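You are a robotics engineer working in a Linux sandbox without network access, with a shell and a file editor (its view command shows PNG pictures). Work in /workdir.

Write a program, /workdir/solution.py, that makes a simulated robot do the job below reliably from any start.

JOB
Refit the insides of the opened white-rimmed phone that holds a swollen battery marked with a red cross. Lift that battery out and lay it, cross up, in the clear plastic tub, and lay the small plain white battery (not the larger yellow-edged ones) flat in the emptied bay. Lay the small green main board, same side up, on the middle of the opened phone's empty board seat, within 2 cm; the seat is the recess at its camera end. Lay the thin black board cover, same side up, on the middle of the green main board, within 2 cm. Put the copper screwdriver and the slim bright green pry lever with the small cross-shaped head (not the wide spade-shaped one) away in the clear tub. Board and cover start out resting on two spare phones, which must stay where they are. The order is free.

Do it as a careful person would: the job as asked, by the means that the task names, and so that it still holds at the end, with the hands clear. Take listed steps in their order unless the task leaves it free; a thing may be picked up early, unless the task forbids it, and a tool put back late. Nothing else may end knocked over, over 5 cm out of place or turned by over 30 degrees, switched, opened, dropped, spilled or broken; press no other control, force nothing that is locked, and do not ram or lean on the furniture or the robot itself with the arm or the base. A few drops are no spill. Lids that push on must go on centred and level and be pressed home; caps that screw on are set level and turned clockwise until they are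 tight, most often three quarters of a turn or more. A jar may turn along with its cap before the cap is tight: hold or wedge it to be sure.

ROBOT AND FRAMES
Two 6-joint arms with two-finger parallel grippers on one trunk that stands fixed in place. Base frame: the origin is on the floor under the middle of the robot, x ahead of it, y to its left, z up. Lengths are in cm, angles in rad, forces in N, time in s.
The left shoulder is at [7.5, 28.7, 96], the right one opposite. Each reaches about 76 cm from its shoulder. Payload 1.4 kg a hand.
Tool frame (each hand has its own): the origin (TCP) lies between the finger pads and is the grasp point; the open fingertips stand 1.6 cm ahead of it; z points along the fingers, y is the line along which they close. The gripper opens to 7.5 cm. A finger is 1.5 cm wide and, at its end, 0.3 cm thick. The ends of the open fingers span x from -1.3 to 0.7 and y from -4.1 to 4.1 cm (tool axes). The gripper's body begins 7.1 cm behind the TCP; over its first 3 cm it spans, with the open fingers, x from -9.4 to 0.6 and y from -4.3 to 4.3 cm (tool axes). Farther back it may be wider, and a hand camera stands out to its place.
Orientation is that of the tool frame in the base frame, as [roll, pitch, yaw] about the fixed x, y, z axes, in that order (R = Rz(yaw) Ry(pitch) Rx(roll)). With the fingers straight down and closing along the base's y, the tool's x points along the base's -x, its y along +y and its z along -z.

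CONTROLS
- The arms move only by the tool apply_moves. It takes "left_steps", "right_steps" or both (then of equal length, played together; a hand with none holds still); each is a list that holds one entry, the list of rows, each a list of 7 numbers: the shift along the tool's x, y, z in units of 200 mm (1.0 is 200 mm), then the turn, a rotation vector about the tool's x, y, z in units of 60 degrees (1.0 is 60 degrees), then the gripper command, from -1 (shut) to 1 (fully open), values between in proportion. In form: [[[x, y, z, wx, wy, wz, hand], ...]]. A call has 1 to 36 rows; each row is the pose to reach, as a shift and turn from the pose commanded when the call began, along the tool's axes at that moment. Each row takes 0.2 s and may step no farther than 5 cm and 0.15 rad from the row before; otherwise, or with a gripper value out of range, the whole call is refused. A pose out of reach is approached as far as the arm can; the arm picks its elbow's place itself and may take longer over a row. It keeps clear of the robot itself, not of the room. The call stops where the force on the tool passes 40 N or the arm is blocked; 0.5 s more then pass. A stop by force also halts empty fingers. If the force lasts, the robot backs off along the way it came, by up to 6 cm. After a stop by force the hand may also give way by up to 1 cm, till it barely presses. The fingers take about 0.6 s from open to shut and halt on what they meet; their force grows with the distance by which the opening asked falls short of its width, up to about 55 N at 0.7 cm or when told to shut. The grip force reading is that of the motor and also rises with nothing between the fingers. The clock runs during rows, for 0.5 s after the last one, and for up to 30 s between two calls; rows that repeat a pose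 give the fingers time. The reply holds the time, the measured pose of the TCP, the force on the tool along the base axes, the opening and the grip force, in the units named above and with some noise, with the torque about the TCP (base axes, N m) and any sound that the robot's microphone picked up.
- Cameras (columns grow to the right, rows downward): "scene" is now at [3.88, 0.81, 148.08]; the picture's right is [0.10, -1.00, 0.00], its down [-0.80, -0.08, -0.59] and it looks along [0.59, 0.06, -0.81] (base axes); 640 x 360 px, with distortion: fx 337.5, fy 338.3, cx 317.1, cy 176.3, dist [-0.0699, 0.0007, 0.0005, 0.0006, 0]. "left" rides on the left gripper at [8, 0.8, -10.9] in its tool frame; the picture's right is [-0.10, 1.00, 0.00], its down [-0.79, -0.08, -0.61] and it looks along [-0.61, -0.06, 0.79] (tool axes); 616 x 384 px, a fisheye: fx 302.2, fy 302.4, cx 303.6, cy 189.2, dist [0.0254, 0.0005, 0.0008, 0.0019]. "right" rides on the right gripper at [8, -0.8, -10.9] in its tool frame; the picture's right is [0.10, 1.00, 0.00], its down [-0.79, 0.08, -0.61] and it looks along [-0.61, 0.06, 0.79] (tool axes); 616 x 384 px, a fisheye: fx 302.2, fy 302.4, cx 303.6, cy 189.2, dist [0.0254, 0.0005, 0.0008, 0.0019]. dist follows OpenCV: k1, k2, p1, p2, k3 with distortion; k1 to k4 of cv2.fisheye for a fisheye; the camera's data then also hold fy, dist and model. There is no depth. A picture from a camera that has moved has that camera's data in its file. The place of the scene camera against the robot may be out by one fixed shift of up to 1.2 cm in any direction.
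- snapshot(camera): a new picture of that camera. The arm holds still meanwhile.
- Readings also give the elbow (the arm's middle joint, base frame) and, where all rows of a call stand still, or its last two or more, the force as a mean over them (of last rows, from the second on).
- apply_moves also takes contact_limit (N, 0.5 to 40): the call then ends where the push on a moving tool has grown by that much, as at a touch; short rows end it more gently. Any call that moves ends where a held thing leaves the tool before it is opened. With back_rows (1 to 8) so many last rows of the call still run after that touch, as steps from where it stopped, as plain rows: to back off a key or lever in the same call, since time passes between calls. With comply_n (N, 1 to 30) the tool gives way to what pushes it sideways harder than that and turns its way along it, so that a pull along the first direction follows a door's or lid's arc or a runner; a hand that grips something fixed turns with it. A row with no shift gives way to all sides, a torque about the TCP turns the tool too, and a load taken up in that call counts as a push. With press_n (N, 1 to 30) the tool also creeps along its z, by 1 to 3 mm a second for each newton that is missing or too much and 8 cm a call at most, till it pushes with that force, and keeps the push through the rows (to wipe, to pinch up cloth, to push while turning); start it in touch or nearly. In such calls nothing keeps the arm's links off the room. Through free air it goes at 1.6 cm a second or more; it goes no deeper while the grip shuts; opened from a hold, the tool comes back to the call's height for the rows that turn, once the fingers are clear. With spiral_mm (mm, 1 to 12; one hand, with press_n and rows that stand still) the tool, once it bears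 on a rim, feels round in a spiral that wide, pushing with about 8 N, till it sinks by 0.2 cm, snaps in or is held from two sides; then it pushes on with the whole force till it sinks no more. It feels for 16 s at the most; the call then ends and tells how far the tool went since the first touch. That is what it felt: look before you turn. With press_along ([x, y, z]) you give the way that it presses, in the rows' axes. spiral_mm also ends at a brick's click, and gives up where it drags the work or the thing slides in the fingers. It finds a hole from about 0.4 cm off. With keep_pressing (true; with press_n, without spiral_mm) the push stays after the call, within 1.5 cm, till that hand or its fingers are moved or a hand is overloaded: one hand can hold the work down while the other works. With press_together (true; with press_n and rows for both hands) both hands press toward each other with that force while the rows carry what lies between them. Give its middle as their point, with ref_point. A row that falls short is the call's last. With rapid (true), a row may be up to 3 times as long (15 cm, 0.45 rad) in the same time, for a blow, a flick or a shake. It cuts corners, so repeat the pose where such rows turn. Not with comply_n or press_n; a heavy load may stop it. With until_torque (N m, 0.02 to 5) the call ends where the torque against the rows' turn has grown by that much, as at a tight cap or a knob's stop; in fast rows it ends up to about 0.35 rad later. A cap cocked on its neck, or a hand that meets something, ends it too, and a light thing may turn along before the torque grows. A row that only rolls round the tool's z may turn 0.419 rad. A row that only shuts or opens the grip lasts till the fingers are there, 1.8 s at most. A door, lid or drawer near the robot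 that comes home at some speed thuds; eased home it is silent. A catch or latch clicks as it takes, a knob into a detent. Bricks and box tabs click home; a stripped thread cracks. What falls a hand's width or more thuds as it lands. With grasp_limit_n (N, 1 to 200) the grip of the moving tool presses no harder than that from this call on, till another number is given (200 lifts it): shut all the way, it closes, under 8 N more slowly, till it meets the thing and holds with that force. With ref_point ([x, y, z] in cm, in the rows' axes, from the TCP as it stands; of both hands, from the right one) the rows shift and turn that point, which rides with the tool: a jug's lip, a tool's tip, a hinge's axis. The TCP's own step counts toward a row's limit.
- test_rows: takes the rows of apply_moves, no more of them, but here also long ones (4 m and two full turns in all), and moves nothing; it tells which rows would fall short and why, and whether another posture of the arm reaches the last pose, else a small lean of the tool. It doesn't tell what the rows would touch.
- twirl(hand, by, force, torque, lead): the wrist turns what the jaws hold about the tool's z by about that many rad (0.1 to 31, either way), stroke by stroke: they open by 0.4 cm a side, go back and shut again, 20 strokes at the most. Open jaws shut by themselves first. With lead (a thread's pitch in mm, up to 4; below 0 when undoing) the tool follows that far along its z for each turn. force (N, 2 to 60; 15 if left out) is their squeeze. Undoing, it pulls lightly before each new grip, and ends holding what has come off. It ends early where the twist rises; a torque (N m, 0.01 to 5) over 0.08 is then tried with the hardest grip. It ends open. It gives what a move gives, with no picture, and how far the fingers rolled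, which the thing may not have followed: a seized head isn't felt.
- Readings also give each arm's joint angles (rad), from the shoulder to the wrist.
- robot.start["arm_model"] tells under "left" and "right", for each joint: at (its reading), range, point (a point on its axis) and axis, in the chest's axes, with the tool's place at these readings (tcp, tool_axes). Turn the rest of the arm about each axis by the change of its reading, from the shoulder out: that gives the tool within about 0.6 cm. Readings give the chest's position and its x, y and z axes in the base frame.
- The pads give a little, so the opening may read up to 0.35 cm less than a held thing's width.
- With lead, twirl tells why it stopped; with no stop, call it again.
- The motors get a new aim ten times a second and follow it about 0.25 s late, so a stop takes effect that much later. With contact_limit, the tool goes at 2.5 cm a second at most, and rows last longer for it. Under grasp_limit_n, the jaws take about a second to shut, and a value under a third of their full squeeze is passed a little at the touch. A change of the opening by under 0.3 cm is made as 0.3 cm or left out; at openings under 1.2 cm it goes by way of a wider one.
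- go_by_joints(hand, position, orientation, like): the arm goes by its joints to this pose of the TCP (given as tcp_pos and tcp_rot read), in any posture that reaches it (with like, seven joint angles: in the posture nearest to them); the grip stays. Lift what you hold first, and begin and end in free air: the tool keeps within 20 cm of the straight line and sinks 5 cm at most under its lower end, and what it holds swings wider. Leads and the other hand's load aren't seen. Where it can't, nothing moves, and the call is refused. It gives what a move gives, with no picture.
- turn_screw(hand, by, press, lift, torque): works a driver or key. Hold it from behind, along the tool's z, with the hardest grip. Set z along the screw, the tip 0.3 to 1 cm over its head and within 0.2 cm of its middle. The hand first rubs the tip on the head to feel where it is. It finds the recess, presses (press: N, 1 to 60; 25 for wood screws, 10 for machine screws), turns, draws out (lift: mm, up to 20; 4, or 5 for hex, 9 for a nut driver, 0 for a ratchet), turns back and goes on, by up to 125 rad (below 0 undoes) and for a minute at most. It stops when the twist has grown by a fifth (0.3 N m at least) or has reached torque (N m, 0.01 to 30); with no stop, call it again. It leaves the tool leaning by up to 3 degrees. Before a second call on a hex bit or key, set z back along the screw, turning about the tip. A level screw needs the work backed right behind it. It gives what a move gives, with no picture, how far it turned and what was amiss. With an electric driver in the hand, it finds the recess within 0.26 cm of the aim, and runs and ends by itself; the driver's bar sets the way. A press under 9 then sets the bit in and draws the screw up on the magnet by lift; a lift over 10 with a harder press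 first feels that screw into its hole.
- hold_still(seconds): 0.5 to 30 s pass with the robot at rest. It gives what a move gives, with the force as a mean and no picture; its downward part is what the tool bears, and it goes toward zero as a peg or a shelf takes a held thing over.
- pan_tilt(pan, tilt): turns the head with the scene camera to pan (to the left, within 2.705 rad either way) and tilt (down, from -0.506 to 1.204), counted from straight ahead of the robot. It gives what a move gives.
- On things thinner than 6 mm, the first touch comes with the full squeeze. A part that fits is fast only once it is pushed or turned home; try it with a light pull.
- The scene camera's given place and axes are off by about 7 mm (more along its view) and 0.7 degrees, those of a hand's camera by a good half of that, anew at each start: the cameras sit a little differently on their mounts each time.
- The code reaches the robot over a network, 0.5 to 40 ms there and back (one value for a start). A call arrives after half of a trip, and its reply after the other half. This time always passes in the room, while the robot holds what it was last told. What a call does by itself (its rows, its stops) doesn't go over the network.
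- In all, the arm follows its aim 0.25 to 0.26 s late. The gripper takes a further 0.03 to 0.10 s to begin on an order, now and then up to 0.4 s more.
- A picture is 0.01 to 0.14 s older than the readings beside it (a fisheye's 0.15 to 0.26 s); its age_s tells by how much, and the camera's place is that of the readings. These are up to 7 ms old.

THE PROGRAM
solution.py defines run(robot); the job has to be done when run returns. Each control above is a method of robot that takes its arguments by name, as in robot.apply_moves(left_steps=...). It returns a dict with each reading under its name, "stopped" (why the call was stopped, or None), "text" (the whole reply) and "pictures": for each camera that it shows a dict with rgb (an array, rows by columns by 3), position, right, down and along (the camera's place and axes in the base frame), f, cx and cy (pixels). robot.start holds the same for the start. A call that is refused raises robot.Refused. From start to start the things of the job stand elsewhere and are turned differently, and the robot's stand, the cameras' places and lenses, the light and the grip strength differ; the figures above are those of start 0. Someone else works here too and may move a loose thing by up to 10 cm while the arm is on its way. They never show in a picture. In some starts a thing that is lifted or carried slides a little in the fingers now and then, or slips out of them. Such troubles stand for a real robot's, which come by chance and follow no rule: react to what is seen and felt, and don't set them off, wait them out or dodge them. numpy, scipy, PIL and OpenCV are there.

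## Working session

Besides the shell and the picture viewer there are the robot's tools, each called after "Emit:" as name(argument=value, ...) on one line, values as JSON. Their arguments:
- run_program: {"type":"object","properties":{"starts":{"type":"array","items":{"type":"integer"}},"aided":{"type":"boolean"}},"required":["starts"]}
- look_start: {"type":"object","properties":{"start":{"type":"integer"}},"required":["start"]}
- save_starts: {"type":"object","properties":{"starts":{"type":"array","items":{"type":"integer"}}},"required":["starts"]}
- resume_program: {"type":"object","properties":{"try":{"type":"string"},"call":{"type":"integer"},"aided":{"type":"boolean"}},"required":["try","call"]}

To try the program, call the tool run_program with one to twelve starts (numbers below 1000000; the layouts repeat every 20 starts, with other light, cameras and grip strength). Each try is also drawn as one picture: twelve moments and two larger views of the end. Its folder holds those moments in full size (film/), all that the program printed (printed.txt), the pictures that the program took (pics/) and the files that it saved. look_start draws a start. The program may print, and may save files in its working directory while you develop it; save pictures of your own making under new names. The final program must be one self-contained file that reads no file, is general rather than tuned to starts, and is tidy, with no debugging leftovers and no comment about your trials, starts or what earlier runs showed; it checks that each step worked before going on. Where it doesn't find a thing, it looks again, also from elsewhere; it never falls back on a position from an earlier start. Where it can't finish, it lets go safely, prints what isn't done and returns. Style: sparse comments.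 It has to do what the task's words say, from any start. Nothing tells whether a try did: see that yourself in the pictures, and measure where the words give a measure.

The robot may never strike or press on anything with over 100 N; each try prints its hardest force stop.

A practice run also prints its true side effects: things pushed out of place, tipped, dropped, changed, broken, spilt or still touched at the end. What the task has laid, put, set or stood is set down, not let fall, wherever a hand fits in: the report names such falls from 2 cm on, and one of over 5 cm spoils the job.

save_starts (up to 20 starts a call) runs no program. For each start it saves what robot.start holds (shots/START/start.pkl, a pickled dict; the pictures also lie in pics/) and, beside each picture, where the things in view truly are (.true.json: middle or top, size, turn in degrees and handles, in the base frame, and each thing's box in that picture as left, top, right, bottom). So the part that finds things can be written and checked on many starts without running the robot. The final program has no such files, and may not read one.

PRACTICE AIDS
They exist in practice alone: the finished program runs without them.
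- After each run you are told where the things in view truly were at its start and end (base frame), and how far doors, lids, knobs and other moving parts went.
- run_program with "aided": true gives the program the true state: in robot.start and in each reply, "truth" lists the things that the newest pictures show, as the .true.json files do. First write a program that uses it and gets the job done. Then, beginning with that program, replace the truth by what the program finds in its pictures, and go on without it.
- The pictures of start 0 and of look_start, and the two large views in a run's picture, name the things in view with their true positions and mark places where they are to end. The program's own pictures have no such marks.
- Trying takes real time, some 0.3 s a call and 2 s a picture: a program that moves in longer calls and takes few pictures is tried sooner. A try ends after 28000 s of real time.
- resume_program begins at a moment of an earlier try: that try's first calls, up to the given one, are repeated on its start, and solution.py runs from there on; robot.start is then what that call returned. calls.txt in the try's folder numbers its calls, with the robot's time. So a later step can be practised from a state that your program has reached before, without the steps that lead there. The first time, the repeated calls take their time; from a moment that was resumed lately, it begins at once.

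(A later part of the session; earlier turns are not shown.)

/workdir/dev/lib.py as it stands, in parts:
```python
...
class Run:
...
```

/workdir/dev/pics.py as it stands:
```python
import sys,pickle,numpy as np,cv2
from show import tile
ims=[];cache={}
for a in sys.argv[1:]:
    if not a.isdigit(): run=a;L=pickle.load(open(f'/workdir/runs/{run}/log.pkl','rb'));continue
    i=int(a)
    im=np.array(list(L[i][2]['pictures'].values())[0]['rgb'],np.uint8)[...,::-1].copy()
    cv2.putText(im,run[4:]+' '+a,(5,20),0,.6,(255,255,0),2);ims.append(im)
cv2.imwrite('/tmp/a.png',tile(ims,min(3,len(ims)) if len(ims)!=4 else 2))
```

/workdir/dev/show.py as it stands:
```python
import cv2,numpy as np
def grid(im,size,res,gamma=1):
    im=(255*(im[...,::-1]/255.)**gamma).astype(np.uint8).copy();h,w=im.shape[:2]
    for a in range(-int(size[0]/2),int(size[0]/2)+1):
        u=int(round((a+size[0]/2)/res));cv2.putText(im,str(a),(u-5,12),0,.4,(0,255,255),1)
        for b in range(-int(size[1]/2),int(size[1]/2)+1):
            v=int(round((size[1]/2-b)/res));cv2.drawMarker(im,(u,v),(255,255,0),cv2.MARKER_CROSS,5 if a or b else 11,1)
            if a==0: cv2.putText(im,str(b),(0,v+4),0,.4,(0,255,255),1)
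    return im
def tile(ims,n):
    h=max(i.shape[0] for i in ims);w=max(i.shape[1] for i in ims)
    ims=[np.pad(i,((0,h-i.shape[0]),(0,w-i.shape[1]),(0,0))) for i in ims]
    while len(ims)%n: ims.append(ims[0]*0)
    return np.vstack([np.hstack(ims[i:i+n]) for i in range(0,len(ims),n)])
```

Emit:
run_program(starts=[0,1,2,3,4,5,6,7,8,9,10,11], aided=true)

```text
start 0: the program ran to its end; ended at 684 s after 291 calls; force stops 1, the hardest at 40 N; side effects: parts tub was pushed out of place; pry lever was let fall 4 cm into its place; picture: runs/019_start0/film.png
truly, at the start (base frame, cm): screwdriver middle [50.6, -10.0, 76.5], turned -92.0 degrees; parts tub middle [63.7, -17.9, 78.0], turned 90.0 degrees; pry lever middle [48.0, -14.0, 76.2], turned 0.0 degrees; swollen battery middle [54.3, -0.1, 76.8], turned -90.0 degrees; parts tub top [63.7, -17.9, 76.4], turned 90.0 degrees; spare battery middle [52.4, -31.5, 76.2], turned 4.0 degrees; battery bay top [54.1, -0.1, 76.4], turned -90.0 degrees; main board middle [65.7, 10.5, 77.1], turned -153.0 degrees; board cover seat top [60.4, 0.0, 76.5], turned -90.0 degrees; board cover middle [51.0, 14.0, 77.1], turned -90.0 degrees; speaker module middle [49.7, 0.0, 76.6], turned -90.0 degrees; phone middle [51.0, 14.0, 76.5], turned 0.0 degrees; opened phone middle [56.0, 0.0, 76.4], turned -90.0 degrees; small phone frame middle [63.1, -17.6, 77.4], turned -177.0 degrees; small phone frame middle [64.6, -17.7, 76.7], turned 178.0 degrees
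truly, at the end (base frame, cm): screwdriver middle [67.9, -24.2, 76.9], turned 178.0 degrees; parts tub middle [64.1, -24.1, 78.0], turned 89.0 degrees; pry lever middle [58.0, -22.1, 76.2], turned -180.0 degrees; swollen battery middle [58.7, -5.9, 76.4], turned -87.0 degrees; parts tub top [64.1, -24.1, 76.4], turned 89.0 degrees; spare battery middle [52.4, -31.5, 76.2], turned 4.0 degrees; battery bay top [54.0, 0.4, 76.4], turned -87.0 degrees; main board middle [65.7, 10.5, 77.1], turned -153.0 degrees; board cover seat top [60.3, 0.8, 76.5], turned -87.0 degrees; board cover middle [51.0, 14.0, 77.1], turned -90.0 degrees
truly, parts that move: swivel cap turns from 0 (shut) to 360 (open) degrees: 0 at the start, -17.6 to 0 on the way, -16.5 at the end; wallet flap turns from 178 (shut) to 0 (open) degrees: 0 at the start, 0 to 0 on the way, 0 at the end
swollen battery: staged drop at -1.5
swollen battery: the fingers missed the swollen battery
swollen battery: the fingers missed the swollen battery
swollen battery: no hand can take the swollen battery to its place
swollen battery: no hand can take the swollen battery to its place
screwdriver: staged drop at -0.4
screwdriver: the tub is not where it was
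pry lever: staged drop at -0.0
pry lever: the right arm stopped short: stopped in row 1 (right hand): the force on the tool passed its limit at 40 N (the readings are from after the stop); the commanded pose is now the measured one
pry lever: the right arm stopped short: None
Stopped: the right arm stopped short: None
Not done: swollen battery, pry lever, white battery, main board, board cover

start 1: the program ran to its end; ended at 239 s after 138 calls; force stops 0; side effects: none; picture: runs/019_start1/film.png
truly, at the start (base frame, cm): screwdriver middle [35.6, -5.0, 76.5], turned -92.0 degrees; parts tub middle [47.3, -19.1, 78.0], turned -77.0 degrees; pry lever middle [33.0, -9.0, 76.2], turned 0.0 degrees; swollen battery middle [39.4, 4.9, 76.8], turned -90.0 degrees; parts tub top [47.3, -19.1, 76.4], turned -77.0 degrees; spare battery middle [32.3, -28.6, 76.2], turned 13.0 degrees; battery bay top [39.1, 4.9, 76.4], turned -90.0 degrees; main board middle [49.4, 15.1, 77.1], turned 63.0 degrees; board cover seat top [45.4, 5.0, 76.5], turned -90.0 degrees; board cover middle [36.0, 19.0, 77.1], turned -90.0 degrees; swivel cap middle [29.7, -5.0, 77.0], turned to 0.0 degrees (shut 0.0, open 360.0); phone middle [36.0, 19.0, 76.5], turned 0.0 degrees; speaker module middle [34.7, 5.0, 76.6], turned -90.0 degrees; opened phone middle [41.0, 5.0, 76.4], turned -90.0 degrees; small phone frame middle [46.5, -19.5, 76.7], turned 11.0 degrees; small phone frame middle [48.0, -19.3, 77.4], turned 16.0 degrees
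truly, at the end (base frame, cm): screwdriver middle [50.3, -18.4, 78.1], turned 11.0 degrees; parts tub middle [47.5, -19.7, 78.0], turned -76.0 degrees; pry lever middle [43.3, -20.9, 78.1], turned -170.0 degrees; swollen battery middle [45.4, -16.3, 78.1], turned -5.0 degrees; parts tub top [47.5, -19.7, 76.4], turned -76.0 degrees; spare battery middle [32.3, -28.6, 76.2], turned 13.0 degrees; battery bay top [39.1, 5.0, 76.4], turned -90.0 degrees; main board middle [49.4, 15.1, 77.1], turned 63.0 degrees; board cover seat top [45.4, 5.1, 76.5], turned -90.0 degrees; board cover middle [36.0, 19.0, 77.1], turned -90.0 degrees; phone middle [36.0, 19.0, 76.5], turned 0.0 degrees; small phone frame middle [46.7, -20.0, 76.8], turned 12.0 degrees; swivel cap middle [51.7, -24.2, 78.1], turned to -0.0 degrees (shut 0.0, open 360.0); screw dish middle [56.5, -37.5, 76.7], turned -90.0 degrees; small phone frame middle [48.6, -19.7, 77.4], turned 17.0 degrees; small phone middle [50.0, 18.0, 76.5], turned 0.0 degrees
truly, parts that move: swivel cap turns from 0 (shut) to 360 (open) degrees: 0 at the start, -1.3 to 0 on the way, -0 at the end
swollen battery: staged drop at 0.7
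screwdriver: staged drop at -1.0
pry lever: staged drop at -0.8
Not done: white battery, main board, board cover

start 2: the program ran to its end; ended at 246 s after 136 calls; force stops 0; side effects: none; picture: runs/019_start2/film.png
truly, at the start (base frame, cm): screwdriver middle [35.6, -10.0, 76.5], turned -92.0 degrees; parts tub middle [44.9, -26.0, 78.0], turned 102.0 degrees; pry lever middle [33.0, -14.0, 76.2], turned 0.0 degrees; swollen battery middle [39.3, -0.1, 76.8], turned -90.0 degrees; parts tub top [44.9, -26.0, 76.4], turned 102.0 degrees; spare battery middle [29.2, -36.1, 76.2], turned 60.0 degrees; battery bay top [39.1, -0.1, 76.4], turned -90.0 degrees; main board middle [50.4, 9.8, 77.1], turned 150.0 degrees; board cover seat top [45.4, 0.0, 76.5], turned -90.0 degrees; board cover middle [36.0, 14.0, 77.1], turned -90.0 degrees; speaker module middle [34.7, 0.0, 76.6], turned -90.0 degrees; small phone frame middle [44.2, -25.8, 77.4], turned -165.0 degrees; swivel cap middle [29.7, -10.0, 77.0], turned to 0.0 degrees (shut 0.0, open 360.0); phone middle [36.0, 14.0, 76.5], turned 0.0 degrees; small phone frame middle [45.7, -25.6, 76.7], turned -170.0 degrees; opened phone middle [41.0, 0.0, 76.4], turned -90.0 degrees
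truly, at the end (base frame, cm): screwdriver middle [48.6, -24.6, 77.4], turned -160.0 degrees; parts tub middle [44.9, -26.0, 78.0], turned 102.0 degrees; pry lever middle [40.4, -26.7, 77.1], turned 177.0 degrees; swollen battery middle [43.8, -22.0, 78.1], turned 6.0 degrees; parts tub top [44.9, -26.0, 76.4], turned 102.0 degrees; spare battery middle [29.2, -36.1, 76.2], turned 60.0 degrees; battery bay top [39.1, 0.1, 76.4], turned -90.0 degrees; main board middle [50.4, 9.8, 77.1], turned 150.0 degrees; board cover seat top [45.4, 0.2, 76.5], turned -90.0 degrees; board cover middle [36.0, 14.0, 77.1], turned -90.0 degrees; small phone frame middle [44.3, -25.9, 77.4], turned -165.0 degrees; small phone frame middle [45.8, -25.6, 76.7], turned -170.0 degrees; swivel cap middle [49.9, -30.4, 77.4], turned to 0.5 degrees (shut 0.0, open 360.0); phone middle [36.0, 14.0, 76.5], turned 0.0 degrees; screw dish middle [56.5, -42.5, 76.7], turned -90.0 degrees
truly, parts that move: swivel cap turns from 0 (shut) to 360 (open) degrees: 0 at the start, 0 to 0.7 on the way, 0.5 at the end
swollen battery: staged drop at 1.7
screwdriver: staged drop at -1.6
pry lever: staged drop at -1.3
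Not done: white battery, main board, board cover

start 3: the program ran to its end; ended at 248 s after 140 calls; force stops 0; side effects: none; picture: runs/019_start3/film.png
truly, at the start (base frame, cm): screwdriver middle [45.6, -10.0, 76.5], turned -92.0 degrees; parts tub middle [58.0, -16.0, 78.0], turned -90.0 degrees; pry lever middle [43.0, -14.0, 76.2], turned 0.0 degrees; swollen battery middle [49.3, -0.1, 76.8], turned -90.0 degrees; parts tub top [58.0, -16.0, 76.4], turned -90.0 degrees; spare battery middle [44.4, -27.0, 76.2], turned 90.0 degrees; battery bay top [49.1, -0.1, 76.4], turned -90.0 degrees; main board middle [59.3, 15.8, 77.1], turned 165.0 degrees; board cover seat top [55.4, 0.0, 76.5], turned -90.0 degrees; board cover middle [46.0, 14.0, 77.1], turned -90.0 degrees; phone middle [46.0, 14.0, 76.5], turned 0.0 degrees; speaker module middle [44.7, 0.0, 76.6], turned -90.0 degrees; opened phone middle [51.0, 0.0, 76.4], turned -90.0 degrees; small phone frame middle [57.1, -16.2, 76.7], turned -2.0 degrees; small phone frame middle [58.6, -16.3, 77.4], turned 3.0 degrees; small phone middle [60.0, 13.0, 76.5], turned 0.0 degrees
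truly, at the end (base frame, cm): screwdriver middle [54.7, -15.2, 77.4], turned -1.0 degrees; parts tub middle [58.1, -16.0, 78.0], turned -90.0 degrees; pry lever middle [52.0, -14.9, 80.2], turned 0.0 degrees; swollen battery middle [58.8, -16.0, 78.1], turned -91.0 degrees; parts tub top [58.1, -16.0, 76.4], turned -90.0 degrees; spare battery middle [44.4, -27.0, 76.2], turned 90.0 degrees; battery bay top [49.1, 0.0, 76.4], turned -90.0 degrees; main board middle [59.3, 15.8, 77.1], turned 165.0 degrees; board cover seat top [55.4, 0.1, 76.5], turned -90.0 degrees; board cover middle [46.0, 14.0, 77.1], turned -90.0 degrees; phone middle [46.0, 14.0, 76.5], turned 0.0 degrees
truly, parts that move: swivel cap turns from 0 (shut) to 360 (open) degrees: 0 at the start, -2.9 to 7.2 on the way, -0.1 at the end
swollen battery: staged drop at 0.7
screwdriver: staged drop at -0.6
pry lever: staged drop at 0.1
Not done: white battery, main board, board cover

start 4: the program ran to its end; ended at 307 s after 181 calls; force stops 0; side effects: none; picture: runs/019_start4/film.png
truly, at the start (base frame, cm): screwdriver middle [40.6, -5.0, 76.5], turned -92.0 degrees; parts tub middle [53.0, -11.0, 78.0], turned -90.0 degrees; pry lever middle [38.0, -9.0, 76.2], turned 0.0 degrees; swollen battery middle [44.4, 4.9, 76.8], turned -90.0 degrees; parts tub top [53.0, -11.0, 76.4], turned -90.0 degrees; spare battery middle [44.9, -32.5, 76.2], turned -3.0 degrees; battery bay top [44.1, 4.9, 76.4], turned -90.0 degrees; main board middle [56.0, 16.0, 77.1], turned 100.0 degrees; board cover seat top [50.4, 5.0, 76.5], turned -90.0 degrees; board cover middle [41.0, 19.0, 77.1], turned -90.0 degrees; swivel cap middle [34.7, -5.0, 77.0], turned to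 0.0 degrees (shut 0.0, open 360.0); speaker module middle [39.7, 5.0, 76.6], turned -90.0 degrees; phone middle [41.0, 19.0, 76.5], turned 0.0 degrees; opened phone middle [46.0, 5.0, 76.4], turned -90.0 degrees; small phone frame middle [52.1, -11.2, 76.7], turned -2.0 degrees; small phone frame middle [53.6, -11.3, 77.4], turned 3.0 degrees
truly, at the end (base frame, cm): screwdriver middle [49.5, -10.8, 77.4], turned -178.0 degrees; parts tub middle [53.3, -11.3, 78.0], turned -90.0 degrees; pry lever middle [57.7, -11.3, 77.0], turned -174.0 degrees; swollen battery middle [52.7, -11.0, 78.1], turned 89.0 degrees; parts tub top [53.3, -11.3, 76.4], turned -90.0 degrees; spare battery middle [44.9, -32.5, 76.2], turned -3.0 degrees; battery bay top [44.1, 5.0, 76.4], turned -90.0 degrees; main board middle [56.0, 16.0, 77.1], turned 100.0 degrees; board cover seat top [50.4, 5.1, 76.5], turned -90.0 degrees; board cover middle [41.0, 19.0, 77.1], turned -90.0 degrees; phone middle [41.0, 19.0, 76.5], turned 0.0 degrees
truly, parts that move: swivel cap turns from 0 (shut) to 360 (open) degrees: 0 at the start, -0.5 to 4.3 on the way, 0.1 at the end; wallet flap turns from 178 (shut) to 0 (open) degrees: 0 at the start, 0 to 0 on the way, 0 at the end
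swollen battery: staged drop at -2.4
screwdriver: staged drop at 0.5
pry lever: staged drop at -0.8
Not done: white battery, main board, board cover

start 5: the program ran to its end; ended at 235 s after 136 calls; force stops 0; side effects: none; picture: runs/019_start5/film.png
truly, at the start (base frame, cm): screwdriver middle [45.6, -10.0, 76.5], turned -92.0 degrees; parts tub middle [58.0, -16.0, 78.0], turned -90.0 degrees; pry lever middle [43.0, -14.0, 76.2], turned 0.0 degrees; swollen battery middle [49.3, -0.1, 76.8], turned -90.0 degrees; parts tub top [58.0, -16.0, 76.4], turned -90.0 degrees; spare battery middle [45.8, -25.2, 76.2], turned 155.0 degrees; battery bay top [49.1, -0.1, 76.4], turned -90.0 degrees; main board middle [60.8, 11.0, 77.1], turned 71.0 degrees; board cover seat top [55.4, 0.0, 76.5], turned -90.0 degrees; board cover middle [46.0, 14.0, 77.1], turned -90.0 degrees; speaker module middle [44.7, 0.0, 76.6], turned -90.0 degrees; phone middle [46.0, 14.0, 76.5], turned 0.0 degrees; opened phone middle [51.0, 0.0, 76.4], turned -90.0 degrees; small phone frame middle [57.1, -16.2, 76.7], turned -2.0 degrees; small phone frame middle [58.6, -16.3, 77.4], turned 3.0 degrees; small phone middle [60.0, 13.0, 76.5], turned 0.0 degrees
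truly, at the end (base frame, cm): screwdriver middle [54.0, -15.3, 77.4], turned 180.0 degrees; parts tub middle [58.0, -16.0, 78.0], turned -90.0 degrees; pry lever middle [54.5, -14.9, 77.9], turned 171.0 degrees; swollen battery middle [58.7, -16.1, 78.1], turned -90.0 degrees; parts tub top [58.0, -16.0, 76.4], turned -90.0 degrees; spare battery middle [45.8, -25.2, 76.2], turned 155.0 degrees; battery bay top [49.2, 0.1, 76.4], turned -90.0 degrees; main board middle [60.8, 11.0, 77.1], turned 71.0 degrees; board cover seat top [55.5, 0.3, 76.5], turned -90.0 degrees; board cover middle [46.0, 14.0, 77.1], turned -90.0 degrees; phone middle [46.0, 14.0, 76.5], turned 0.0 degrees; swivel cap middle [54.0, -21.3, 77.4], turned to -3.2 degrees (shut 0.0, open 360.0)
truly, parts that move: swivel cap turns from 0 (shut) to 360 (open) degrees: 0 at the start, -20.2 to 0 on the way, -3.2 at the end
swollen battery: staged drop at 1.0
screwdriver: staged drop at -1.3
pry lever: staged drop at 1.6
Not done: white battery, main board, board cover

start 6: the program ran to its end; ended at 666 s after 253 calls; force stops 0; side effects: screwdriver was let fall 4 cm into its place; picture: runs/019_start6/film.png
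truly, at the start (base frame, cm): screwdriver middle [45.6, -10.0, 76.5], turned -92.0 degrees; parts tub middle [58.0, -16.0, 78.0], turned -90.0 degrees; pry lever middle [43.0, -14.0, 76.2], turned 0.0 degrees; swollen battery middle [49.3, -0.1, 76.8], turned -90.0 degrees; parts tub top [58.0, -16.0, 76.4], turned -90.0 degrees; spare battery middle [41.5, -28.7, 76.2], turned -135.0 degrees; battery bay top [49.1, -0.1, 76.4], turned -90.0 degrees; main board middle [61.1, 16.5, 77.1], turned 6.0 degrees; board cover seat top [55.4, 0.0, 76.5], turned -90.0 degrees; board cover middle [46.0, 14.0, 77.1], turned -90.0 degrees; swivel cap middle [39.7, -10.0, 77.0], turned to 0.0 degrees (shut 0.0, open 360.0); phone middle [46.0, 14.0, 76.5], turned 0.0 degrees; speaker module middle [44.7, 0.0, 76.6], turned -90.0 degrees; opened phone middle [51.0, 0.0, 76.4], turned -90.0 degrees; small phone frame middle [57.1, -16.2, 76.7], turned -2.0 degrees; small phone frame middle [58.6, -16.3, 77.4], turned 3.0 degrees
truly, at the end (base frame, cm): screwdriver middle [55.0, -15.7, 76.8], turned -3.0 degrees; parts tub middle [59.2, -16.3, 78.0], turned -91.0 degrees; pry lever middle [52.8, -14.6, 76.2], turned -3.0 degrees; swollen battery middle [52.5, -5.7, 76.4], turned -86.0 degrees; parts tub top [59.2, -16.3, 76.4], turned -91.0 degrees; spare battery middle [41.5, -28.7, 76.2], turned -135.0 degrees; battery bay top [49.2, 0.7, 76.4], turned -87.0 degrees; main board middle [61.1, 16.5, 77.1], turned 6.0 degrees; board cover seat top [55.5, 1.2, 76.5], turned -87.0 degrees; board cover middle [46.0, 14.0, 77.1], turned -90.0 degrees
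truly, parts that move: swivel cap turns from 0 (shut) to 360 (open) degrees: 0 at the start, 0 to 10.5 on the way, 2.4 at the end; temperature dial turns from 0 (shut) to 120 (open) degrees: 0 at the start, 0 to 0 on the way, 0 at the end; warming plate switch turns from -12 (shut) to 12 (open) degrees: -12 at the start, -12 to -12 on the way, -12 at the end; tweezer leg turns from 0 (shut) to 3 (open) degrees: -0 at the start, -0 to -0 on the way, -0 at the end; power key slides from 0 (shut) to 1 (open) mm: -0 at the start, -0 to -0 on the way, -0 at the end; wallet flap turns from 178 (shut) to 0 (open) degrees: 0 at the start, 0 to 0 on the way, 0 at the end
swollen battery: staged drop at -1.2
swollen battery: the swollen battery is nowhere to be seen
screwdriver: the screwdriver is not where it was
screwdriver: the screwdriver is not where it was
screwdriver: the screwdriver is not where it was
screwdriver: staged drop at 1.2
pry lever: staged drop at -1.3
pry lever: the fingers missed the pry lever
pry lever: the fingers missed the pry lever
pry lever: the fingers missed the pry lever
pry lever: no hand can take the pry lever to its place
pry lever: the pry lever is nowhere to be seen
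Not done: swollen battery, pry lever, white battery, main board, board cover

start 7: the program ran to its end; ended at 275 s after 161 calls; force stops 0; side effects: none; picture: runs/019_start7/film.png
truly, at the start (base frame, cm): screwdriver middle [35.6, -5.0, 76.5], turned -92.0 degrees; parts tub middle [47.6, -21.2, 78.0], turned 90.0 degrees; pry lever middle [33.0, -9.0, 76.2], turned 0.0 degrees; swollen battery middle [39.4, 4.9, 76.8], turned -90.0 degrees; parts tub top [47.6, -21.2, 76.4], turned 90.0 degrees; spare battery middle [30.4, -24.3, 76.2], turned -18.0 degrees; battery bay top [39.1, 4.9, 76.4], turned -90.0 degrees; main board middle [50.9, 20.2, 77.1], turned 163.0 degrees; board cover seat top [45.4, 5.0, 76.5], turned -90.0 degrees; board cover middle [36.0, 19.0, 77.1], turned -90.0 degrees; phone middle [36.0, 19.0, 76.5], turned 0.0 degrees; speaker module middle [34.7, 5.0, 76.6], turned -90.0 degrees; opened phone middle [41.0, 5.0, 76.4], turned -90.0 degrees; swivel cap middle [29.7, -5.0, 77.0], turned to 0.0 degrees (shut 0.0, open 360.0); small phone middle [50.0, 18.0, 76.5], turned 0.0 degrees; small phone frame middle [47.0, -20.9, 77.4], turned -177.0 degrees
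truly, at the end (base frame, cm): screwdriver middle [52.4, -20.8, 77.1], turned 139.0 degrees; parts tub middle [47.8, -21.6, 78.0], turned 90.0 degrees; pry lever middle [43.3, -21.6, 77.1], turned 163.0 degrees; swollen battery middle [48.0, -21.4, 78.1], turned -1.0 degrees; parts tub top [47.8, -21.6, 76.4], turned 90.0 degrees; spare battery middle [30.4, -24.3, 76.2], turned -18.0 degrees; battery bay top [39.1, 5.0, 76.4], turned -90.0 degrees; main board middle [50.9, 20.2, 77.1], turned 163.0 degrees; board cover seat top [45.4, 5.2, 76.5], turned -90.0 degrees; board cover middle [36.0, 19.0, 77.1], turned -90.0 degrees; phone middle [36.0, 19.0, 76.5], turned 0.0 degrees; small phone frame middle [47.2, -21.3, 77.4], turned -178.0 degrees; swivel cap middle [52.3, -26.7, 76.8], turned to 3.6 degrees (shut 0.0, open 360.0); small phone frame middle [48.7, -21.4, 76.7], turned 178.0 degrees; screw dish middle [56.5, -37.5, 76.7], turned -90.0 degrees
truly, parts that move: swivel cap turns from 0 (shut) to 360 (open) degrees: 0 at the start, 0 to 3.6 on the way, 3.6 at the end; wallet flap turns from 178 (shut) to 0 (open) degrees: 0 at the start, 0 to 0 on the way, 0 at the end
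swollen battery: staged drop at -1.5
screwdriver: staged drop at -1.3
pry lever: staged drop at -1.0
Not done: white battery, main board, board cover

start 8: the program ran to its end; ended at 278 s after 144 calls; force stops 0; side effects: pry lever was let fall 3 cm into its place; picture: runs/019_start8/film.png
truly, at the start (base frame, cm): screwdriver middle [40.6, -10.0, 76.5], turned -92.0 degrees; parts tub middle [53.0, -16.0, 78.0], turned -90.0 degrees; pry lever middle [38.0, -14.0, 76.2], turned 0.0 degrees; swollen battery middle [44.3, -0.1, 76.8], turned -90.0 degrees; parts tub top [53.0, -16.0, 76.4], turned -90.0 degrees; spare battery middle [41.1, -26.8, 76.2], turned 68.0 degrees; battery bay top [44.1, -0.1, 76.4], turned -90.0 degrees; main board middle [54.4, 9.8, 77.1], turned 137.0 degrees; board cover seat top [50.4, 0.0, 76.5], turned -90.0 degrees; board cover middle [41.0, 14.0, 77.1], turned -90.0 degrees; swivel cap middle [34.7, -10.0, 77.0], turned to 0.0 degrees (shut 0.0, open 360.0); speaker module middle [39.7, 0.0, 76.6], turned -90.0 degrees; phone middle [41.0, 14.0, 76.5], turned 0.0 degrees; small phone frame middle [52.1, -16.2, 76.7], turned -2.0 degrees; opened phone middle [46.0, 0.0, 76.4], turned -90.0 degrees; small phone frame middle [53.6, -16.3, 77.4], turned 3.0 degrees
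truly, at the end (base frame, cm): screwdriver middle [57.0, -16.7, 78.1], turned -180.0 degrees; parts tub middle [53.0, -16.0, 78.0], turned -90.0 degrees; pry lever middle [49.7, -15.4, 77.3], turned -178.0 degrees; swollen battery middle [53.1, -16.1, 78.1], turned 89.0 degrees; parts tub top [53.0, -16.0, 76.4], turned -90.0 degrees; spare battery middle [41.1, -26.8, 76.2], turned 68.0 degrees; battery bay top [44.1, 0.0, 76.4], turned -90.0 degrees; main board middle [54.4, 9.8, 77.1], turned 137.0 degrees; board cover seat top [50.4, 0.2, 76.5], turned -90.0 degrees; board cover middle [41.0, 14.0, 77.1], turned -90.0 degrees; phone middle [41.0, 14.0, 76.5], turned 0.0 degrees
truly, parts that move: swivel cap turns from 0 (shut) to 360 (open) degrees: 0 at the start, 0 to 19 on the way, 1.7 at the end
swollen battery: staged drop at -0.1
screwdriver: staged drop at -0.0
pry lever: staged drop at 1.1
Not done: white battery, main board, board cover

start 9: the program ran to its end; ended at 649 s after 317 calls; force stops 0; side effects: battery doesn't lie flat; pry lever was let fall 4 cm into its place; swollen battery was let fall 4 cm into its place; picture: runs/019_start9/film.png
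truly, at the start (base frame, cm): screwdriver middle [40.6, 0.0, 76.5], turned -92.0 degrees; parts tub middle [53.0, -6.0, 78.0], turned -90.0 degrees; pry lever middle [38.0, -4.0, 76.2], turned 0.0 degrees; swollen battery middle [44.4, 9.9, 76.8], turned -90.0 degrees; parts tub top [53.0, -6.0, 76.4], turned -90.0 degrees; spare battery middle [39.5, -18.9, 76.2], turned -129.0 degrees; battery bay top [44.1, 9.9, 76.4], turned -90.0 degrees; main board middle [55.1, 25.3, 77.1], turned 146.0 degrees; board cover seat top [50.4, 10.0, 76.5], turned -90.0 degrees; board cover middle [41.0, 24.0, 77.1], turned -90.0 degrees; speaker module middle [39.7, 10.0, 76.6], turned -90.0 degrees; phone middle [41.0, 24.0, 76.5], turned 0.0 degrees; swivel cap middle [34.7, 0.0, 77.0], turned to 0.0 degrees (shut 0.0, open 360.0); opened phone middle [46.0, 10.0, 76.4], turned -90.0 degrees; small phone middle [55.0, 23.0, 76.5], turned 0.0 degrees; small phone frame middle [52.1, -6.2, 76.7], turned -2.0 degrees
truly, at the end (base frame, cm): screwdriver middle [58.0, -7.0, 76.8], turned -14.0 degrees; parts tub middle [53.4, -6.8, 78.0], turned -105.0 degrees; pry lever middle [45.6, -5.0, 76.2], turned 160.0 degrees; swollen battery middle [46.9, 5.3, 77.0], turned -83.0 degrees; parts tub top [53.4, -6.8, 76.4], turned -105.0 degrees; spare battery middle [39.5, -18.9, 76.2], turned -129.0 degrees; battery bay top [44.2, 10.0, 76.4], turned -90.0 degrees; main board middle [55.1, 25.3, 77.1], turned 146.0 degrees; board cover seat top [50.5, 10.1, 76.5], turned -90.0 degrees; board cover middle [41.0, 24.0, 77.1], turned -90.0 degrees; phone middle [41.0, 24.0, 76.5], turned 0.0 degrees; tiny screw middle [39.6, 13.1, 76.6], turned -90.0 degrees; speaker module middle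 [39.8, 10.1, 76.6], turned -90.0 degrees
truly, parts that move: swivel cap turns from 0 (shut) to 360 (open) degrees: 0 at the start, 0 to 5.9 on the way, 5.9 at the end
swollen battery: staged drop at -2.3
swollen battery: the swollen battery is not where it was
swollen battery: the swollen battery is not where it was
swollen battery: the swollen battery is not where it was
swollen battery: the swollen battery is not where it was
screwdriver: staged drop at 0.6
pry lever: staged drop at -0.7
pry lever: the fingers missed the pry lever
pry lever: the fingers missed the pry lever
pry lever: the pry lever has moved
pry lever: the pry lever has moved
Not done: swollen battery, pry lever, white battery, main board, board cover

start 10: the program ran to its end; ended at 246 s after 139 calls; force stops 0; side effects: none; picture: runs/019_start10/film.png
truly, at the start (base frame, cm): screwdriver middle [40.6, -10.0, 76.5], turned -92.0 degrees; parts tub middle [51.6, -25.6, 78.0], turned 104.0 degrees; pry lever middle [38.0, -14.0, 76.2], turned 0.0 degrees; swollen battery middle [44.3, -0.1, 76.8], turned -90.0 degrees; parts tub top [51.6, -25.6, 76.4], turned 104.0 degrees; spare battery middle [36.8, -28.7, 76.2], turned 173.0 degrees; battery bay top [44.1, -0.1, 76.4], turned -90.0 degrees; main board middle [55.1, 13.5, 77.1], turned -142.0 degrees; board cover seat top [50.4, 0.0, 76.5], turned -90.0 degrees; board cover middle [41.0, 14.0, 77.1], turned -90.0 degrees; speaker module middle [39.7, 0.0, 76.6], turned -90.0 degrees; phone middle [41.0, 14.0, 76.5], turned 0.0 degrees; opened phone middle [46.0, 0.0, 76.4], turned -90.0 degrees; small phone frame middle [50.9, -25.5, 77.4], turned -163.0 degrees; small phone frame middle [52.4, -25.2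, 76.7], turned -168.0 degrees; small phone middle [55.0, 13.0, 76.5], turned 0.0 degrees
truly, at the end (base frame, cm): screwdriver middle [52.4, -21.7, 79.1], turned -64.0 degrees; parts tub middle [52.4, -26.8, 78.0], turned 101.0 degrees; pry lever middle [55.8, -26.2, 77.3], turned -171.0 degrees; swollen battery middle [52.0, -26.8, 78.1], turned 10.0 degrees; parts tub top [52.4, -26.8, 76.4], turned 101.0 degrees; spare battery middle [36.8, -28.7, 76.2], turned 173.0 degrees; battery bay top [44.2, -0.1, 76.4], turned -89.0 degrees; main board middle [55.1, 13.5, 77.1], turned -142.0 degrees; board cover seat top [50.5, 0.1, 76.5], turned -89.0 degrees; board cover middle [41.0, 14.0, 77.1], turned -90.0 degrees; swivel cap middle [47.1, -24.1, 78.0], turned to -22.3 degrees (shut 0.0, open 360.0); small phone frame middle [51.4, -26.7, 77.4], turned -166.0 degrees; phone middle [41.0, 14.0, 76.5], turned 0.0 degrees; small phone frame middle [53.2, -26.4, 76.7], turned -171.0 degrees
truly, parts that move: tweezer leg turns from 0 (shut) to 3 (open) degrees: -0 at the start, -0 to -0 on the way, -0 at the end; swivel cap turns from 0 (shut) to 360 (open) degrees: 0 at the start, -22.3 to 0 on the way, -22.3 at the end; wallet flap turns from 178 (shut) to 0 (open) degrees: 0 at the start, 0 to 0 on the way, 0 at the end; temperature dial turns from 0 (shut) to 120 (open) degrees: 0 at the start, 0 to 0 on the way, 0 at the end
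swollen battery: the right arm stopped short: stopped in row 12 (right hand): the held thing left the tool; the commanded pose is now the measured one
screwdriver: staged drop at 1.0
pry lever: staged drop at -1.7
Not done: white battery, main board, board cover

start 11: the program ran to its end; ended at 255 s after 143 calls; force stops 0; side effects: pry lever was let fall 3 cm into its place; picture: runs/019_start11/film.png
truly, at the start (base frame, cm): screwdriver middle [40.6, -10.0, 76.5], turned -92.0 degrees; parts tub middle [53.0, -16.0, 78.0], turned -90.0 degrees; pry lever middle [38.0, -14.0, 76.2], turned 0.0 degrees; swollen battery middle [44.3, -0.1, 76.8], turned -90.0 degrees; parts tub top [53.0, -16.0, 76.4], turned -90.0 degrees; spare battery middle [41.4, -31.3, 76.2], turned 5.0 degrees; battery bay top [44.1, -0.1, 76.4], turned -90.0 degrees; main board middle [55.7, 9.7, 77.1], turned 158.0 degrees; board cover seat top [50.4, 0.0, 76.5], turned -90.0 degrees; board cover middle [41.0, 14.0, 77.1], turned -90.0 degrees; swivel cap middle [34.7, -10.0, 77.0], turned to 0.0 degrees (shut 0.0, open 360.0); speaker module middle [39.7, 0.0, 76.6], turned -90.0 degrees; phone middle [41.0, 14.0, 76.5], turned 0.0 degrees; small phone frame middle [52.1, -16.2, 76.7], turned -2.0 degrees; opened phone middle [46.0, 0.0, 76.4], turned -90.0 degrees; small phone frame middle [53.6, -16.3, 77.4], turned 3.0 degrees
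truly, at the end (base frame, cm): screwdriver middle [57.7, -16.7, 78.0], turned 179.0 degrees; parts tub middle [53.0, -16.0, 78.0], turned -90.0 degrees; pry lever middle [49.8, -16.6, 77.3], turned -177.0 degrees; swollen battery middle [53.6, -15.4, 78.1], turned -2.0 degrees; parts tub top [53.0, -16.0, 76.4], turned -90.0 degrees; spare battery middle [41.4, -31.3, 76.2], turned 5.0 degrees; battery bay top [44.2, -0.2, 76.4], turned -89.0 degrees; main board middle [55.7, 9.7, 77.1], turned 158.0 degrees; board cover seat top [50.5, 0.0, 76.5], turned -89.0 degrees; board cover middle [41.0, 14.0, 77.1], turned -90.0 degrees; phone middle [41.0, 14.0, 76.5], turned 0.0 degrees
truly, parts that move: swivel cap turns from 0 (shut) to 360 (open) degrees: 0 at the start, 0 to 15.7 on the way, 14.6 at the end
swollen battery: staged drop at 1.1
screwdriver: staged drop at -1.4
pry lever: staged drop at 0.1
Not done: white battery, main board, board cover
```

```bash
cd /workdir/runs; for s in 0 1 2 3 4 5 6 7 8 9 10 11; do echo "-- $s"; grep 'FOUND\|END' 019_start$s/out.txt | sed 's/swollen battery/bat/;s/screwdriver/scr/;s/pry lever/lev/;s/  */ /g' | awk '/END.*True/{next}1' | cut -c1-120 | head -12; done
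```

```text
-- 0
[41] FOUND bat [10.74 5.15 -0.24] 0.0 False true [10.8 5.2 0.5] [0. 1.1]
[130] FOUND bat [11.82 5.21 -0.15] 0.0 False true [10.49 1.45 0.4 ] [0. 0.8]
[167] FOUND bat [10.5 6.41 -0.15] 0.0 False true [10.49 1.35 0.4 ] [0. 0.8]
[174] FOUND bat [10.36 5.15 -0.16] 0.0 False true [10.49 1.35 0.4 ] [0. 0.8]
[175] END bat False [10.49 1.35 0.4 ] [0. 0.8]
[196] FOUND scr [1.82 7.44 0.1 ] 0.0 False true [9.36 8.06 0.4 ] [-0.1 0.9]
[201] FOUND tub [0. 0. 0.] 0.0 False true [0. 0. 2.] [0. 4.1]
[203] FOUND scr [9.97 8.1 0.1 ] 0.0 False true [9.36 8.06 0.4 ] [-0.1 0.9]
[249] FOUND lev [2.2 7.92 1.4 ] 0.0 False true [1.87 7.23 0.2 ] [-0.1 0.5]
[266] FOUND lev [1.94 6.11 0.1 ] 0.0 False true [1.89 6.13 0.2 ] [-0.1 0.5]
-- 1
[41] FOUND bat [3.9 1.07 1.65] 0.0 False true [-3.72 -0.99 2.1 ] [1.7 2.5]
[62] FOUND scr [10.79 4.44 0.1 ] 0.0 False true [-10.75 -3.88 0.4 ] [-0.1 0.9]
[111] FOUND lev [ 3.97 10.16 0.1 ] 0.0 False true [ -3.87 -10.16 0.2 ] [0. 0.5]
-- 2
[41] FOUND bat [3.99 0.58 1.6 ] 0.0 False true [4.09 0.46 2.1 ] [1.7 2.5]
[62] FOUND scr [11.18 3.12 0.1 ] 0.0 False true [11.35 2.39 0.4 ] [0. 0.8]
[110] FOUND lev [9.11 7.41 0.1 ] 0.0 False true [8.82 7.33 0.2 ] [0. 0.5]
-- 3
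[47] FOUND bat [8.01 4.96 3.97] 1.0 True true [-7.6 -4.4 4.4] [4. 4.8]
[92] FOUND scr [2.8 9.44 0.1 ] 0.0 False true [-3.8 -9.4 0.4] [-0.1 0.9]
[138] FOUND lev [0.68 4.7 1.4 ] 0.0 False true [-1.1 -6.1 4.2] [4. 4.5]
-- 4
[44] FOUND bat [10.84 6.88 0.43] 8.52 False true [-10.9 -6.8 0.9] [0. 1.9]
[96] FOUND scr [ 1.97 10.83 1.4 ] 0.0 False true [-2.67 -9.95 0.4 ] [-0.1 0.9]
[141] FOUND lev [1.92 9.38 1.97] 30.94 True true [-1.86 -9.37 2.4 ] [-0.3 5.1]
-- 5
[41] FOUND bat [8.03 4.54 3.94] 0.85 True true [-7.6 -4.1 4.4] [4. 4.8]
[88] FOUND scr [3.74 9.82 0.1 ] 0.0 False true [-4.7 -9.5 0.4] [-0.1 0.9]
[134] FOUND lev [1.43 3.43 1.4 ] 0.0 False true [-1.1 -3.5 1.9] [1.6 2.2]
-- 6
[80] FOUND bat [9.8 5.91 0.5 ] 0.0 False true [-10.4 -5.8 2.5] [0. 5.1]
[81] END bat False [-10.4 -5.8 2.5] [0. 5.1]
[94] FOUND scr [ 6.05 12.55 0.1 ] 0.0 False true [ -6. -12.4 0.5] [-0.3 1.4]
[105] FOUND scr [ 6.06 12.48 0.1 ] 0.0 False true [ -6. -12.4 0.5] [-0.3 1.4]
[116] FOUND scr [ 6.05 12.52 0.1 ] 0.0 False true [ -6. -12.4 0.5] [-0.3 1.4]
[148] FOUND scr [0.49 4.74 1.4 ] 0.0 False true [-0.3 -4.5 0.9] [0.2 1.6]
[169] FOUND lev [1.13 7.72 0.1 ] 0.0 False true [-1.2 -7.6 0.2] [0. 0.5]
[183] FOUND lev [1.29 6.89 0.1 ] 0.0 False true [-1.3 -6.8 0.2] [0. 0.5]
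[198] FOUND lev [1.21 6.23 0.1 ] 0.0 False true [-1.61 -6.47 0.2 ] [0. 0.5]
[214] FOUND lev [1.66 5.6 0.1 ] 0.0 False true [-1.59 -6.43 0.2 ] [0. 0.5]
[250] FOUND lev [1.66 5.6 0.1 ] 0.0 False true [-1.59 -6.43 0.2 ] [0. 0.5]
[251] END lev False [-1.59 -6.43 0.2 ] [0. 0.5]
-- 7
[40] FOUND bat [13.54 3.31 -0.13] 0.0 False true [13.1 3.1 0.4] [0. 0.8]
[86] FOUND scr [10.05 6.86 0.1 ] 0.0 False true [10.3 6.1 0.4] [-0.1 0.9]
[135] FOUND lev [2.63 9.91 0.1 ] 0.0 False true [2.8 9.8 0.2] [0. 0.5]
-- 8
[45] FOUND bat [10.06 7.24 1.84] 35.35 True true [-10.1 -7.3 2.6] [0. 5.3]
[96] FOUND scr [ 1.03 12.02 1.4 ] 0.0 False true [ -0.8 -11.7 0.4] [-0.1 0.9]
[142] FOUND lev [0.49 3.63 1.4 ] 0.0 False true [-0.6 -3.3 1.3] [1. 1.5]
-- 9
[41] FOUND bat [10.47 5.8 0.37] 9.91 False true [-10.6 -5.6 0.9] [0. 1.7]
[53] FOUND bat [10.8 5.81 0.46] 9.83 False true [-10.6 -5.6 0.9] [0. 1.7]
[72] FOUND bat [10.78 5.77 0.4 ] 9.54 False true [-10.6 -5.6 0.9] [0. 1.7]
[82] FOUND bat [10.81 5.85 0.48] 9.77 False true [-10.6 -5.6 0.9] [0. 1.7]
[92] FOUND bat [10.8 5.85 0.48] 9.81 False true [-10.6 -5.6 0.9] [0. 1.7]
[92] END bat False [-10.6 -5.6 0.9] [0. 1.7]
[115] FOUND scr [1.36 9.06 1.4 ] 0.0 False true [-1.7 -8.3 0.4] [-0.1 0.9]
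[167] FOUND lev [0.56 7.5 0.1 ] 0.0 False true [-0.5 -7.3 0.2] [-0.1 0.5]
[182] FOUND lev [0.46 6.61 0.1 ] 0.0 False true [-0.6 -6.5 0.2] [-0.1 0.5]
[200] FOUND lev [0.52 5.55 0.1 ] 0.0 False true [-0.29 -5.91 0.2 ] [-0.1 0.5]
[250] FOUND lev [0.76 8.2 0.1 ] 0.0 False true [ 0.42 -5.81 0.2 ] [-0.1 0.5]
[315] FOUND lev [-0.02 6.56 1.4 ] 0.0 False true [ 0.28 -8. 0.2 ] [-0.1 0.5]
-- 10
[40] FOUND bat [20.46 0.5 0.57] 0.0 False true [19.91 0.5 1. ] [0.4 1.6]
[89] FOUND scr [5.63 0.13 4.55] 5.16 False true [ 5.02 -0.94 3.1 ] [1.6 4.6]
[110] FOUND lev [11.35 6.02 0.1 ] 0.0 False true [11.32 6.14 0.2 ] [0. 0.5]
-- 11
[41] FOUND bat [7.8 5.01 4.06] 1.36 True true [-7.9 -4.9 4.4] [4. 4.8]
[87] FOUND scr [ 2.45 11.33 0.1 ] 0.0 False true [ -1.9 -11. 0.4] [-0.1 0.9]
[141] FOUND lev [-0.8 3.61 1.4 ] 0.0 False true [ 0.6 -3.2 1.3] [1. 1.5]
```

```bash
cd /workdir/dev; f(){ grep -v ' view \|flat/slid\|lower' ../runs/019_start$1/out.txt | awk -F'[][]' -v a=$2 -v b=$3 '$2>=a && $2<=b' | sed 's/swollen battery/bat/g;s/screwdriver/scr/g;s/pry lever/lev/g;s/  */ /g;s/ score / /' | cut -c1-130; }; f 0 41 130 | awk 'NR<22 || /plan|TROU|grip/' | head -36; echo; f 6 36 48 | head -9; echo; f 9 41 53 | head -14; cat > lg.sh <<'EOF'
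grep -v "${4:- view \|flat/slid\|lower}" /workdir/runs/$(echo $1 | sed 's/_/_start/')/out.txt | awk -F'[][]' -v a=$2 -v b=$3 '$2>=a && $2<=b' | sed 's/swollen battery/bat/g;s/screwdriver/scr/g;s/pry lever/lev/g;s/  */ /g;s/ score / /' | cut -c1-130
EOF
python - <<'EOF'
from lib import *
print([i for i in Run('019_start6').views if 35<i<60],[i for i in Run('019_start9').views if 35<i<60])
EOF
```

```text
[41] see bat near 0.58 seen 1.0 [58.04 -7.63 75.76] yaw 6.23 tilt 0.0 true [58.5, -7.1, 76.5] [76.0, 77.1]
[41] see bat wide 0.54 seen 1.0 [58.07 -7.63 75.72] yaw 6.22 tilt 0.0 true [58.5, -7.1, 76.5] [76.0, 77.1]
[41] see bat rim 0.24 seen 1.0 [57.74 -7.32 77.3 ] yaw 3.24 tilt 33.01 true [58.5, -7.1, 76.5] [76.0, 77.1]
[41] FOUND bat [10.74 5.15 -0.24] 0.0 False true [10.8 5.2 0.5] [0. 1.1]
[41] plan bat right 11.07 lean 42.0 width 5.8 tub [0. 0. 1.7] -1.57
[43] see tub near 0.56 seen 0.9 [ 63.36 -18.47 76. ] yaw 90.58 tilt 0.0 true [63.7, -17.9, 78.0] [76.0, 80.0]
[43] see bat near 0.72 seen 1.0 [57.84 -7.66 76.12] yaw 5.13 tilt 2.57 true [58.5, -7.1, 76.5] [76.0, 77.1]
[56] see bat near 0.71 seen 1.0 [58.12 -7.43 76.08] yaw 6.05 tilt 3.02 true [58.6, -6.9, 76.5] [76.0, 77.1]
[56] hover [-1.26 -0.27 -2.23 -0.14 3.76 1.08]
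[68] see bat near 0.69 seen 1.0 [58.23 -7.15 76.1 ] yaw 6.15 tilt 2.91 true [58.6, -6.6, 76.5] [76.0, 77.1]
[68] hover [-1.26 -0.32 -2.26 -0.61 3.56 0.23]
[80] see bat near 0.71 seen 1.0 [58.14 -6.94 75.97] yaw 5.63 tilt 0.0 true [58.7, -6.5, 76.4] [76.0, 76.8]
[80] hover [-1.28 -0.35 -2.46 -0.24 0.91 -0.46]
[92] see bat near 0.45 seen 1.0 [58.15 -6.69 76.22] yaw 4.51 tilt 0.0 true [58.7, -6.3, 76.4] [76.0, 76.8]
[92] hover [ 0.33 0.21 0.83 -0.31 -0.97 -1.08]
[97] see bat near 0.49 seen 1.0 [58.07 -6.5 76.33] yaw 4.27 tilt 0.0 true [58.6, -6.3, 76.4] [76.0, 76.8]
[97] hover [-0.05 0.25 0.19 0.08 0.01 -0.2 ]
[101] see bat near 0.42 seen 1.0 [58. -6.47 76.14] yaw 3.86 tilt 0.0 true [58.6, -6.3, 76.4] [76.0, 76.8]
[101] touch [-1.2 -0.02 -0.57 -0.43 2.84 0.16] tip [58.2 -6.44 76.71]
[107] see bat near 0.5 seen 1.0 [58.01 -6.65 76.3 ] yaw 3.49 tilt 0.0 true [58.6, -6.3, 76.4] [76.0, 76.8]
[107] hover [ 0.17 -0.13 0.32 0.04 -0.4 -0.46]
[114] gripped 6.12
[118] gripped again 6.1 [57.88 -6.63 76.8 ]
[122] gripped again 6.1 [57.83 -6.64 76.89]
[126] gripped again 6.1 [57.82 -6.62 76.91]
[126] TROUBLE bat the fingers missed the bat
[130] plan bat right 8.9 lean 34.0 width 5.8 tub [0. 0. 1.7] -1.57

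[39] TROUBLE bat staged drop at -1.2
[43] see bat near 0.15 seen 1.0 [54.01 -4.25 76.04] yaw 7.87 tilt 0.0 true [52.2, -5.6, 78.5] [76.0, 81.1]
[43] see bat wide 0.22 seen 0.98 [49.25 1.24 76.43] yaw -179.83 tilt 0.0 true [52.2, -5.6, 78.5] [76.0, 81.1]
[43] see bat rim 0.3 seen 1.0 [52.82 -5.52 77.97] yaw 4.3 tilt 50.49 true [52.2, -5.6, 78.5] [76.0, 81.1]
[48] see bat near 0.13 seen 1.0 [53.73 -4.36 76.39] yaw 7.44 tilt 0.0 true [52.2, -5.6, 78.5] [76.0, 81.1]
[48] see bat wide 0.24 seen 1.0 [56.11 -0.56 76.61] yaw -89.69 tilt 0.0 true [52.2, -5.6, 78.5] [76.0, 81.1]
[48] see bat rim 0.27 seen 1.0 [52.76 -5.5 78.07] yaw 4.3 tilt 50.64 true [52.2, -5.6, 78.5] [76.0, 81.1]

[41] see bat near 0.76 seen 1.0 [48.01 4.11 76.37] yaw -0.06 tilt 9.91 true [47.4, 4.5, 76.9] [76.0, 77.7]
[41] see bat wide 0.47 seen 1.0 [47.73 4.08 75.62] yaw 178.54 tilt 0.0 true [47.4, 4.5, 76.9] [76.0, 77.7]
[41] see bat rim 0.18 seen 1.0 [48.17 4.42 77.86] yaw -2.68 tilt 32.74 true [47.4, 4.5, 76.9] [76.0, 77.7]
[41] FOUND bat [10.47 5.8 0.37] 9.91 False true [-10.6 -5.6 0.9] [0. 1.7]
[41] plan bat left 4.39 lean 29.0 width 6.5 tub [0. 0. 1.7] 0.0
[45] see tub near 0.68 seen 0.69 [53.97 -6.56 76. ] yaw 90.98 tilt 0.0 true [53.0, -6.1, 78.0] [76.0, 80.0]
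[45] see bat near 0.71 seen 1.0 [47.9 4.2 76.51] yaw -0.66 tilt 7.93 true [47.4, 4.5, 76.9] [76.0, 77.7]
[48] see bat near 0.31 seen 1.0 [47.86 4.36 76.78] yaw -1.95 tilt 0.0 true [47.4, 4.5, 76.9] [76.0, 77.7]
[48] see bat wide 0.41 seen 1.0 [47.48 3.87 76.04] yaw 90.43 tilt 0.0 true [47.4, 4.5, 76.9] [76.0, 77.7]
[48] see bat rim 0.21 seen 1.0 [47.95 4.28 78.04] yaw 89.76 tilt 55.34 true [47.4, 4.5, 76.9] [76.0, 77.7]
[48] hover [-0.5 0.12 -0.2 0.39 -8.17 -1.02]
[50] see bat near 0.27 seen 1.0 [47.82 4.47 76.81] yaw -3.2 tilt 0.0 true [47.4, 4.5, 76.9] [76.0, 77.7]
[50] see bat wide 0.27 seen 1.0 [47.82 4.47 76.81] yaw -3.2 tilt 0.0 true [47.4, 4.5, 76.9] [76.0, 77.7]
[50] see bat rim 0.19 seen 1.0 [45.57 -7.88 80.33] yaw 0.07 tilt 2.06 true [47.4, 4.5, 76.9] [76.0, 77.7]
[43, 48, 50, 52, 54, 56, 58] [41, 45, 48, 50, 53, 55]
```

```bash
cd /workdir/dev; python pics.py 019_start0 41 56 019_start6 43 019_start9 41 48 019_start3 138 019_start6 169 198 019_start10 89; python -c "
import cv2;a=cv2.imread('/tmp/a.png');cv2.imwrite('/tmp/a.png',cv2.resize(a,None,fx=.9,fy=.9,interpolation=cv2.INTER_AREA))"
```

```text
(no output)
```

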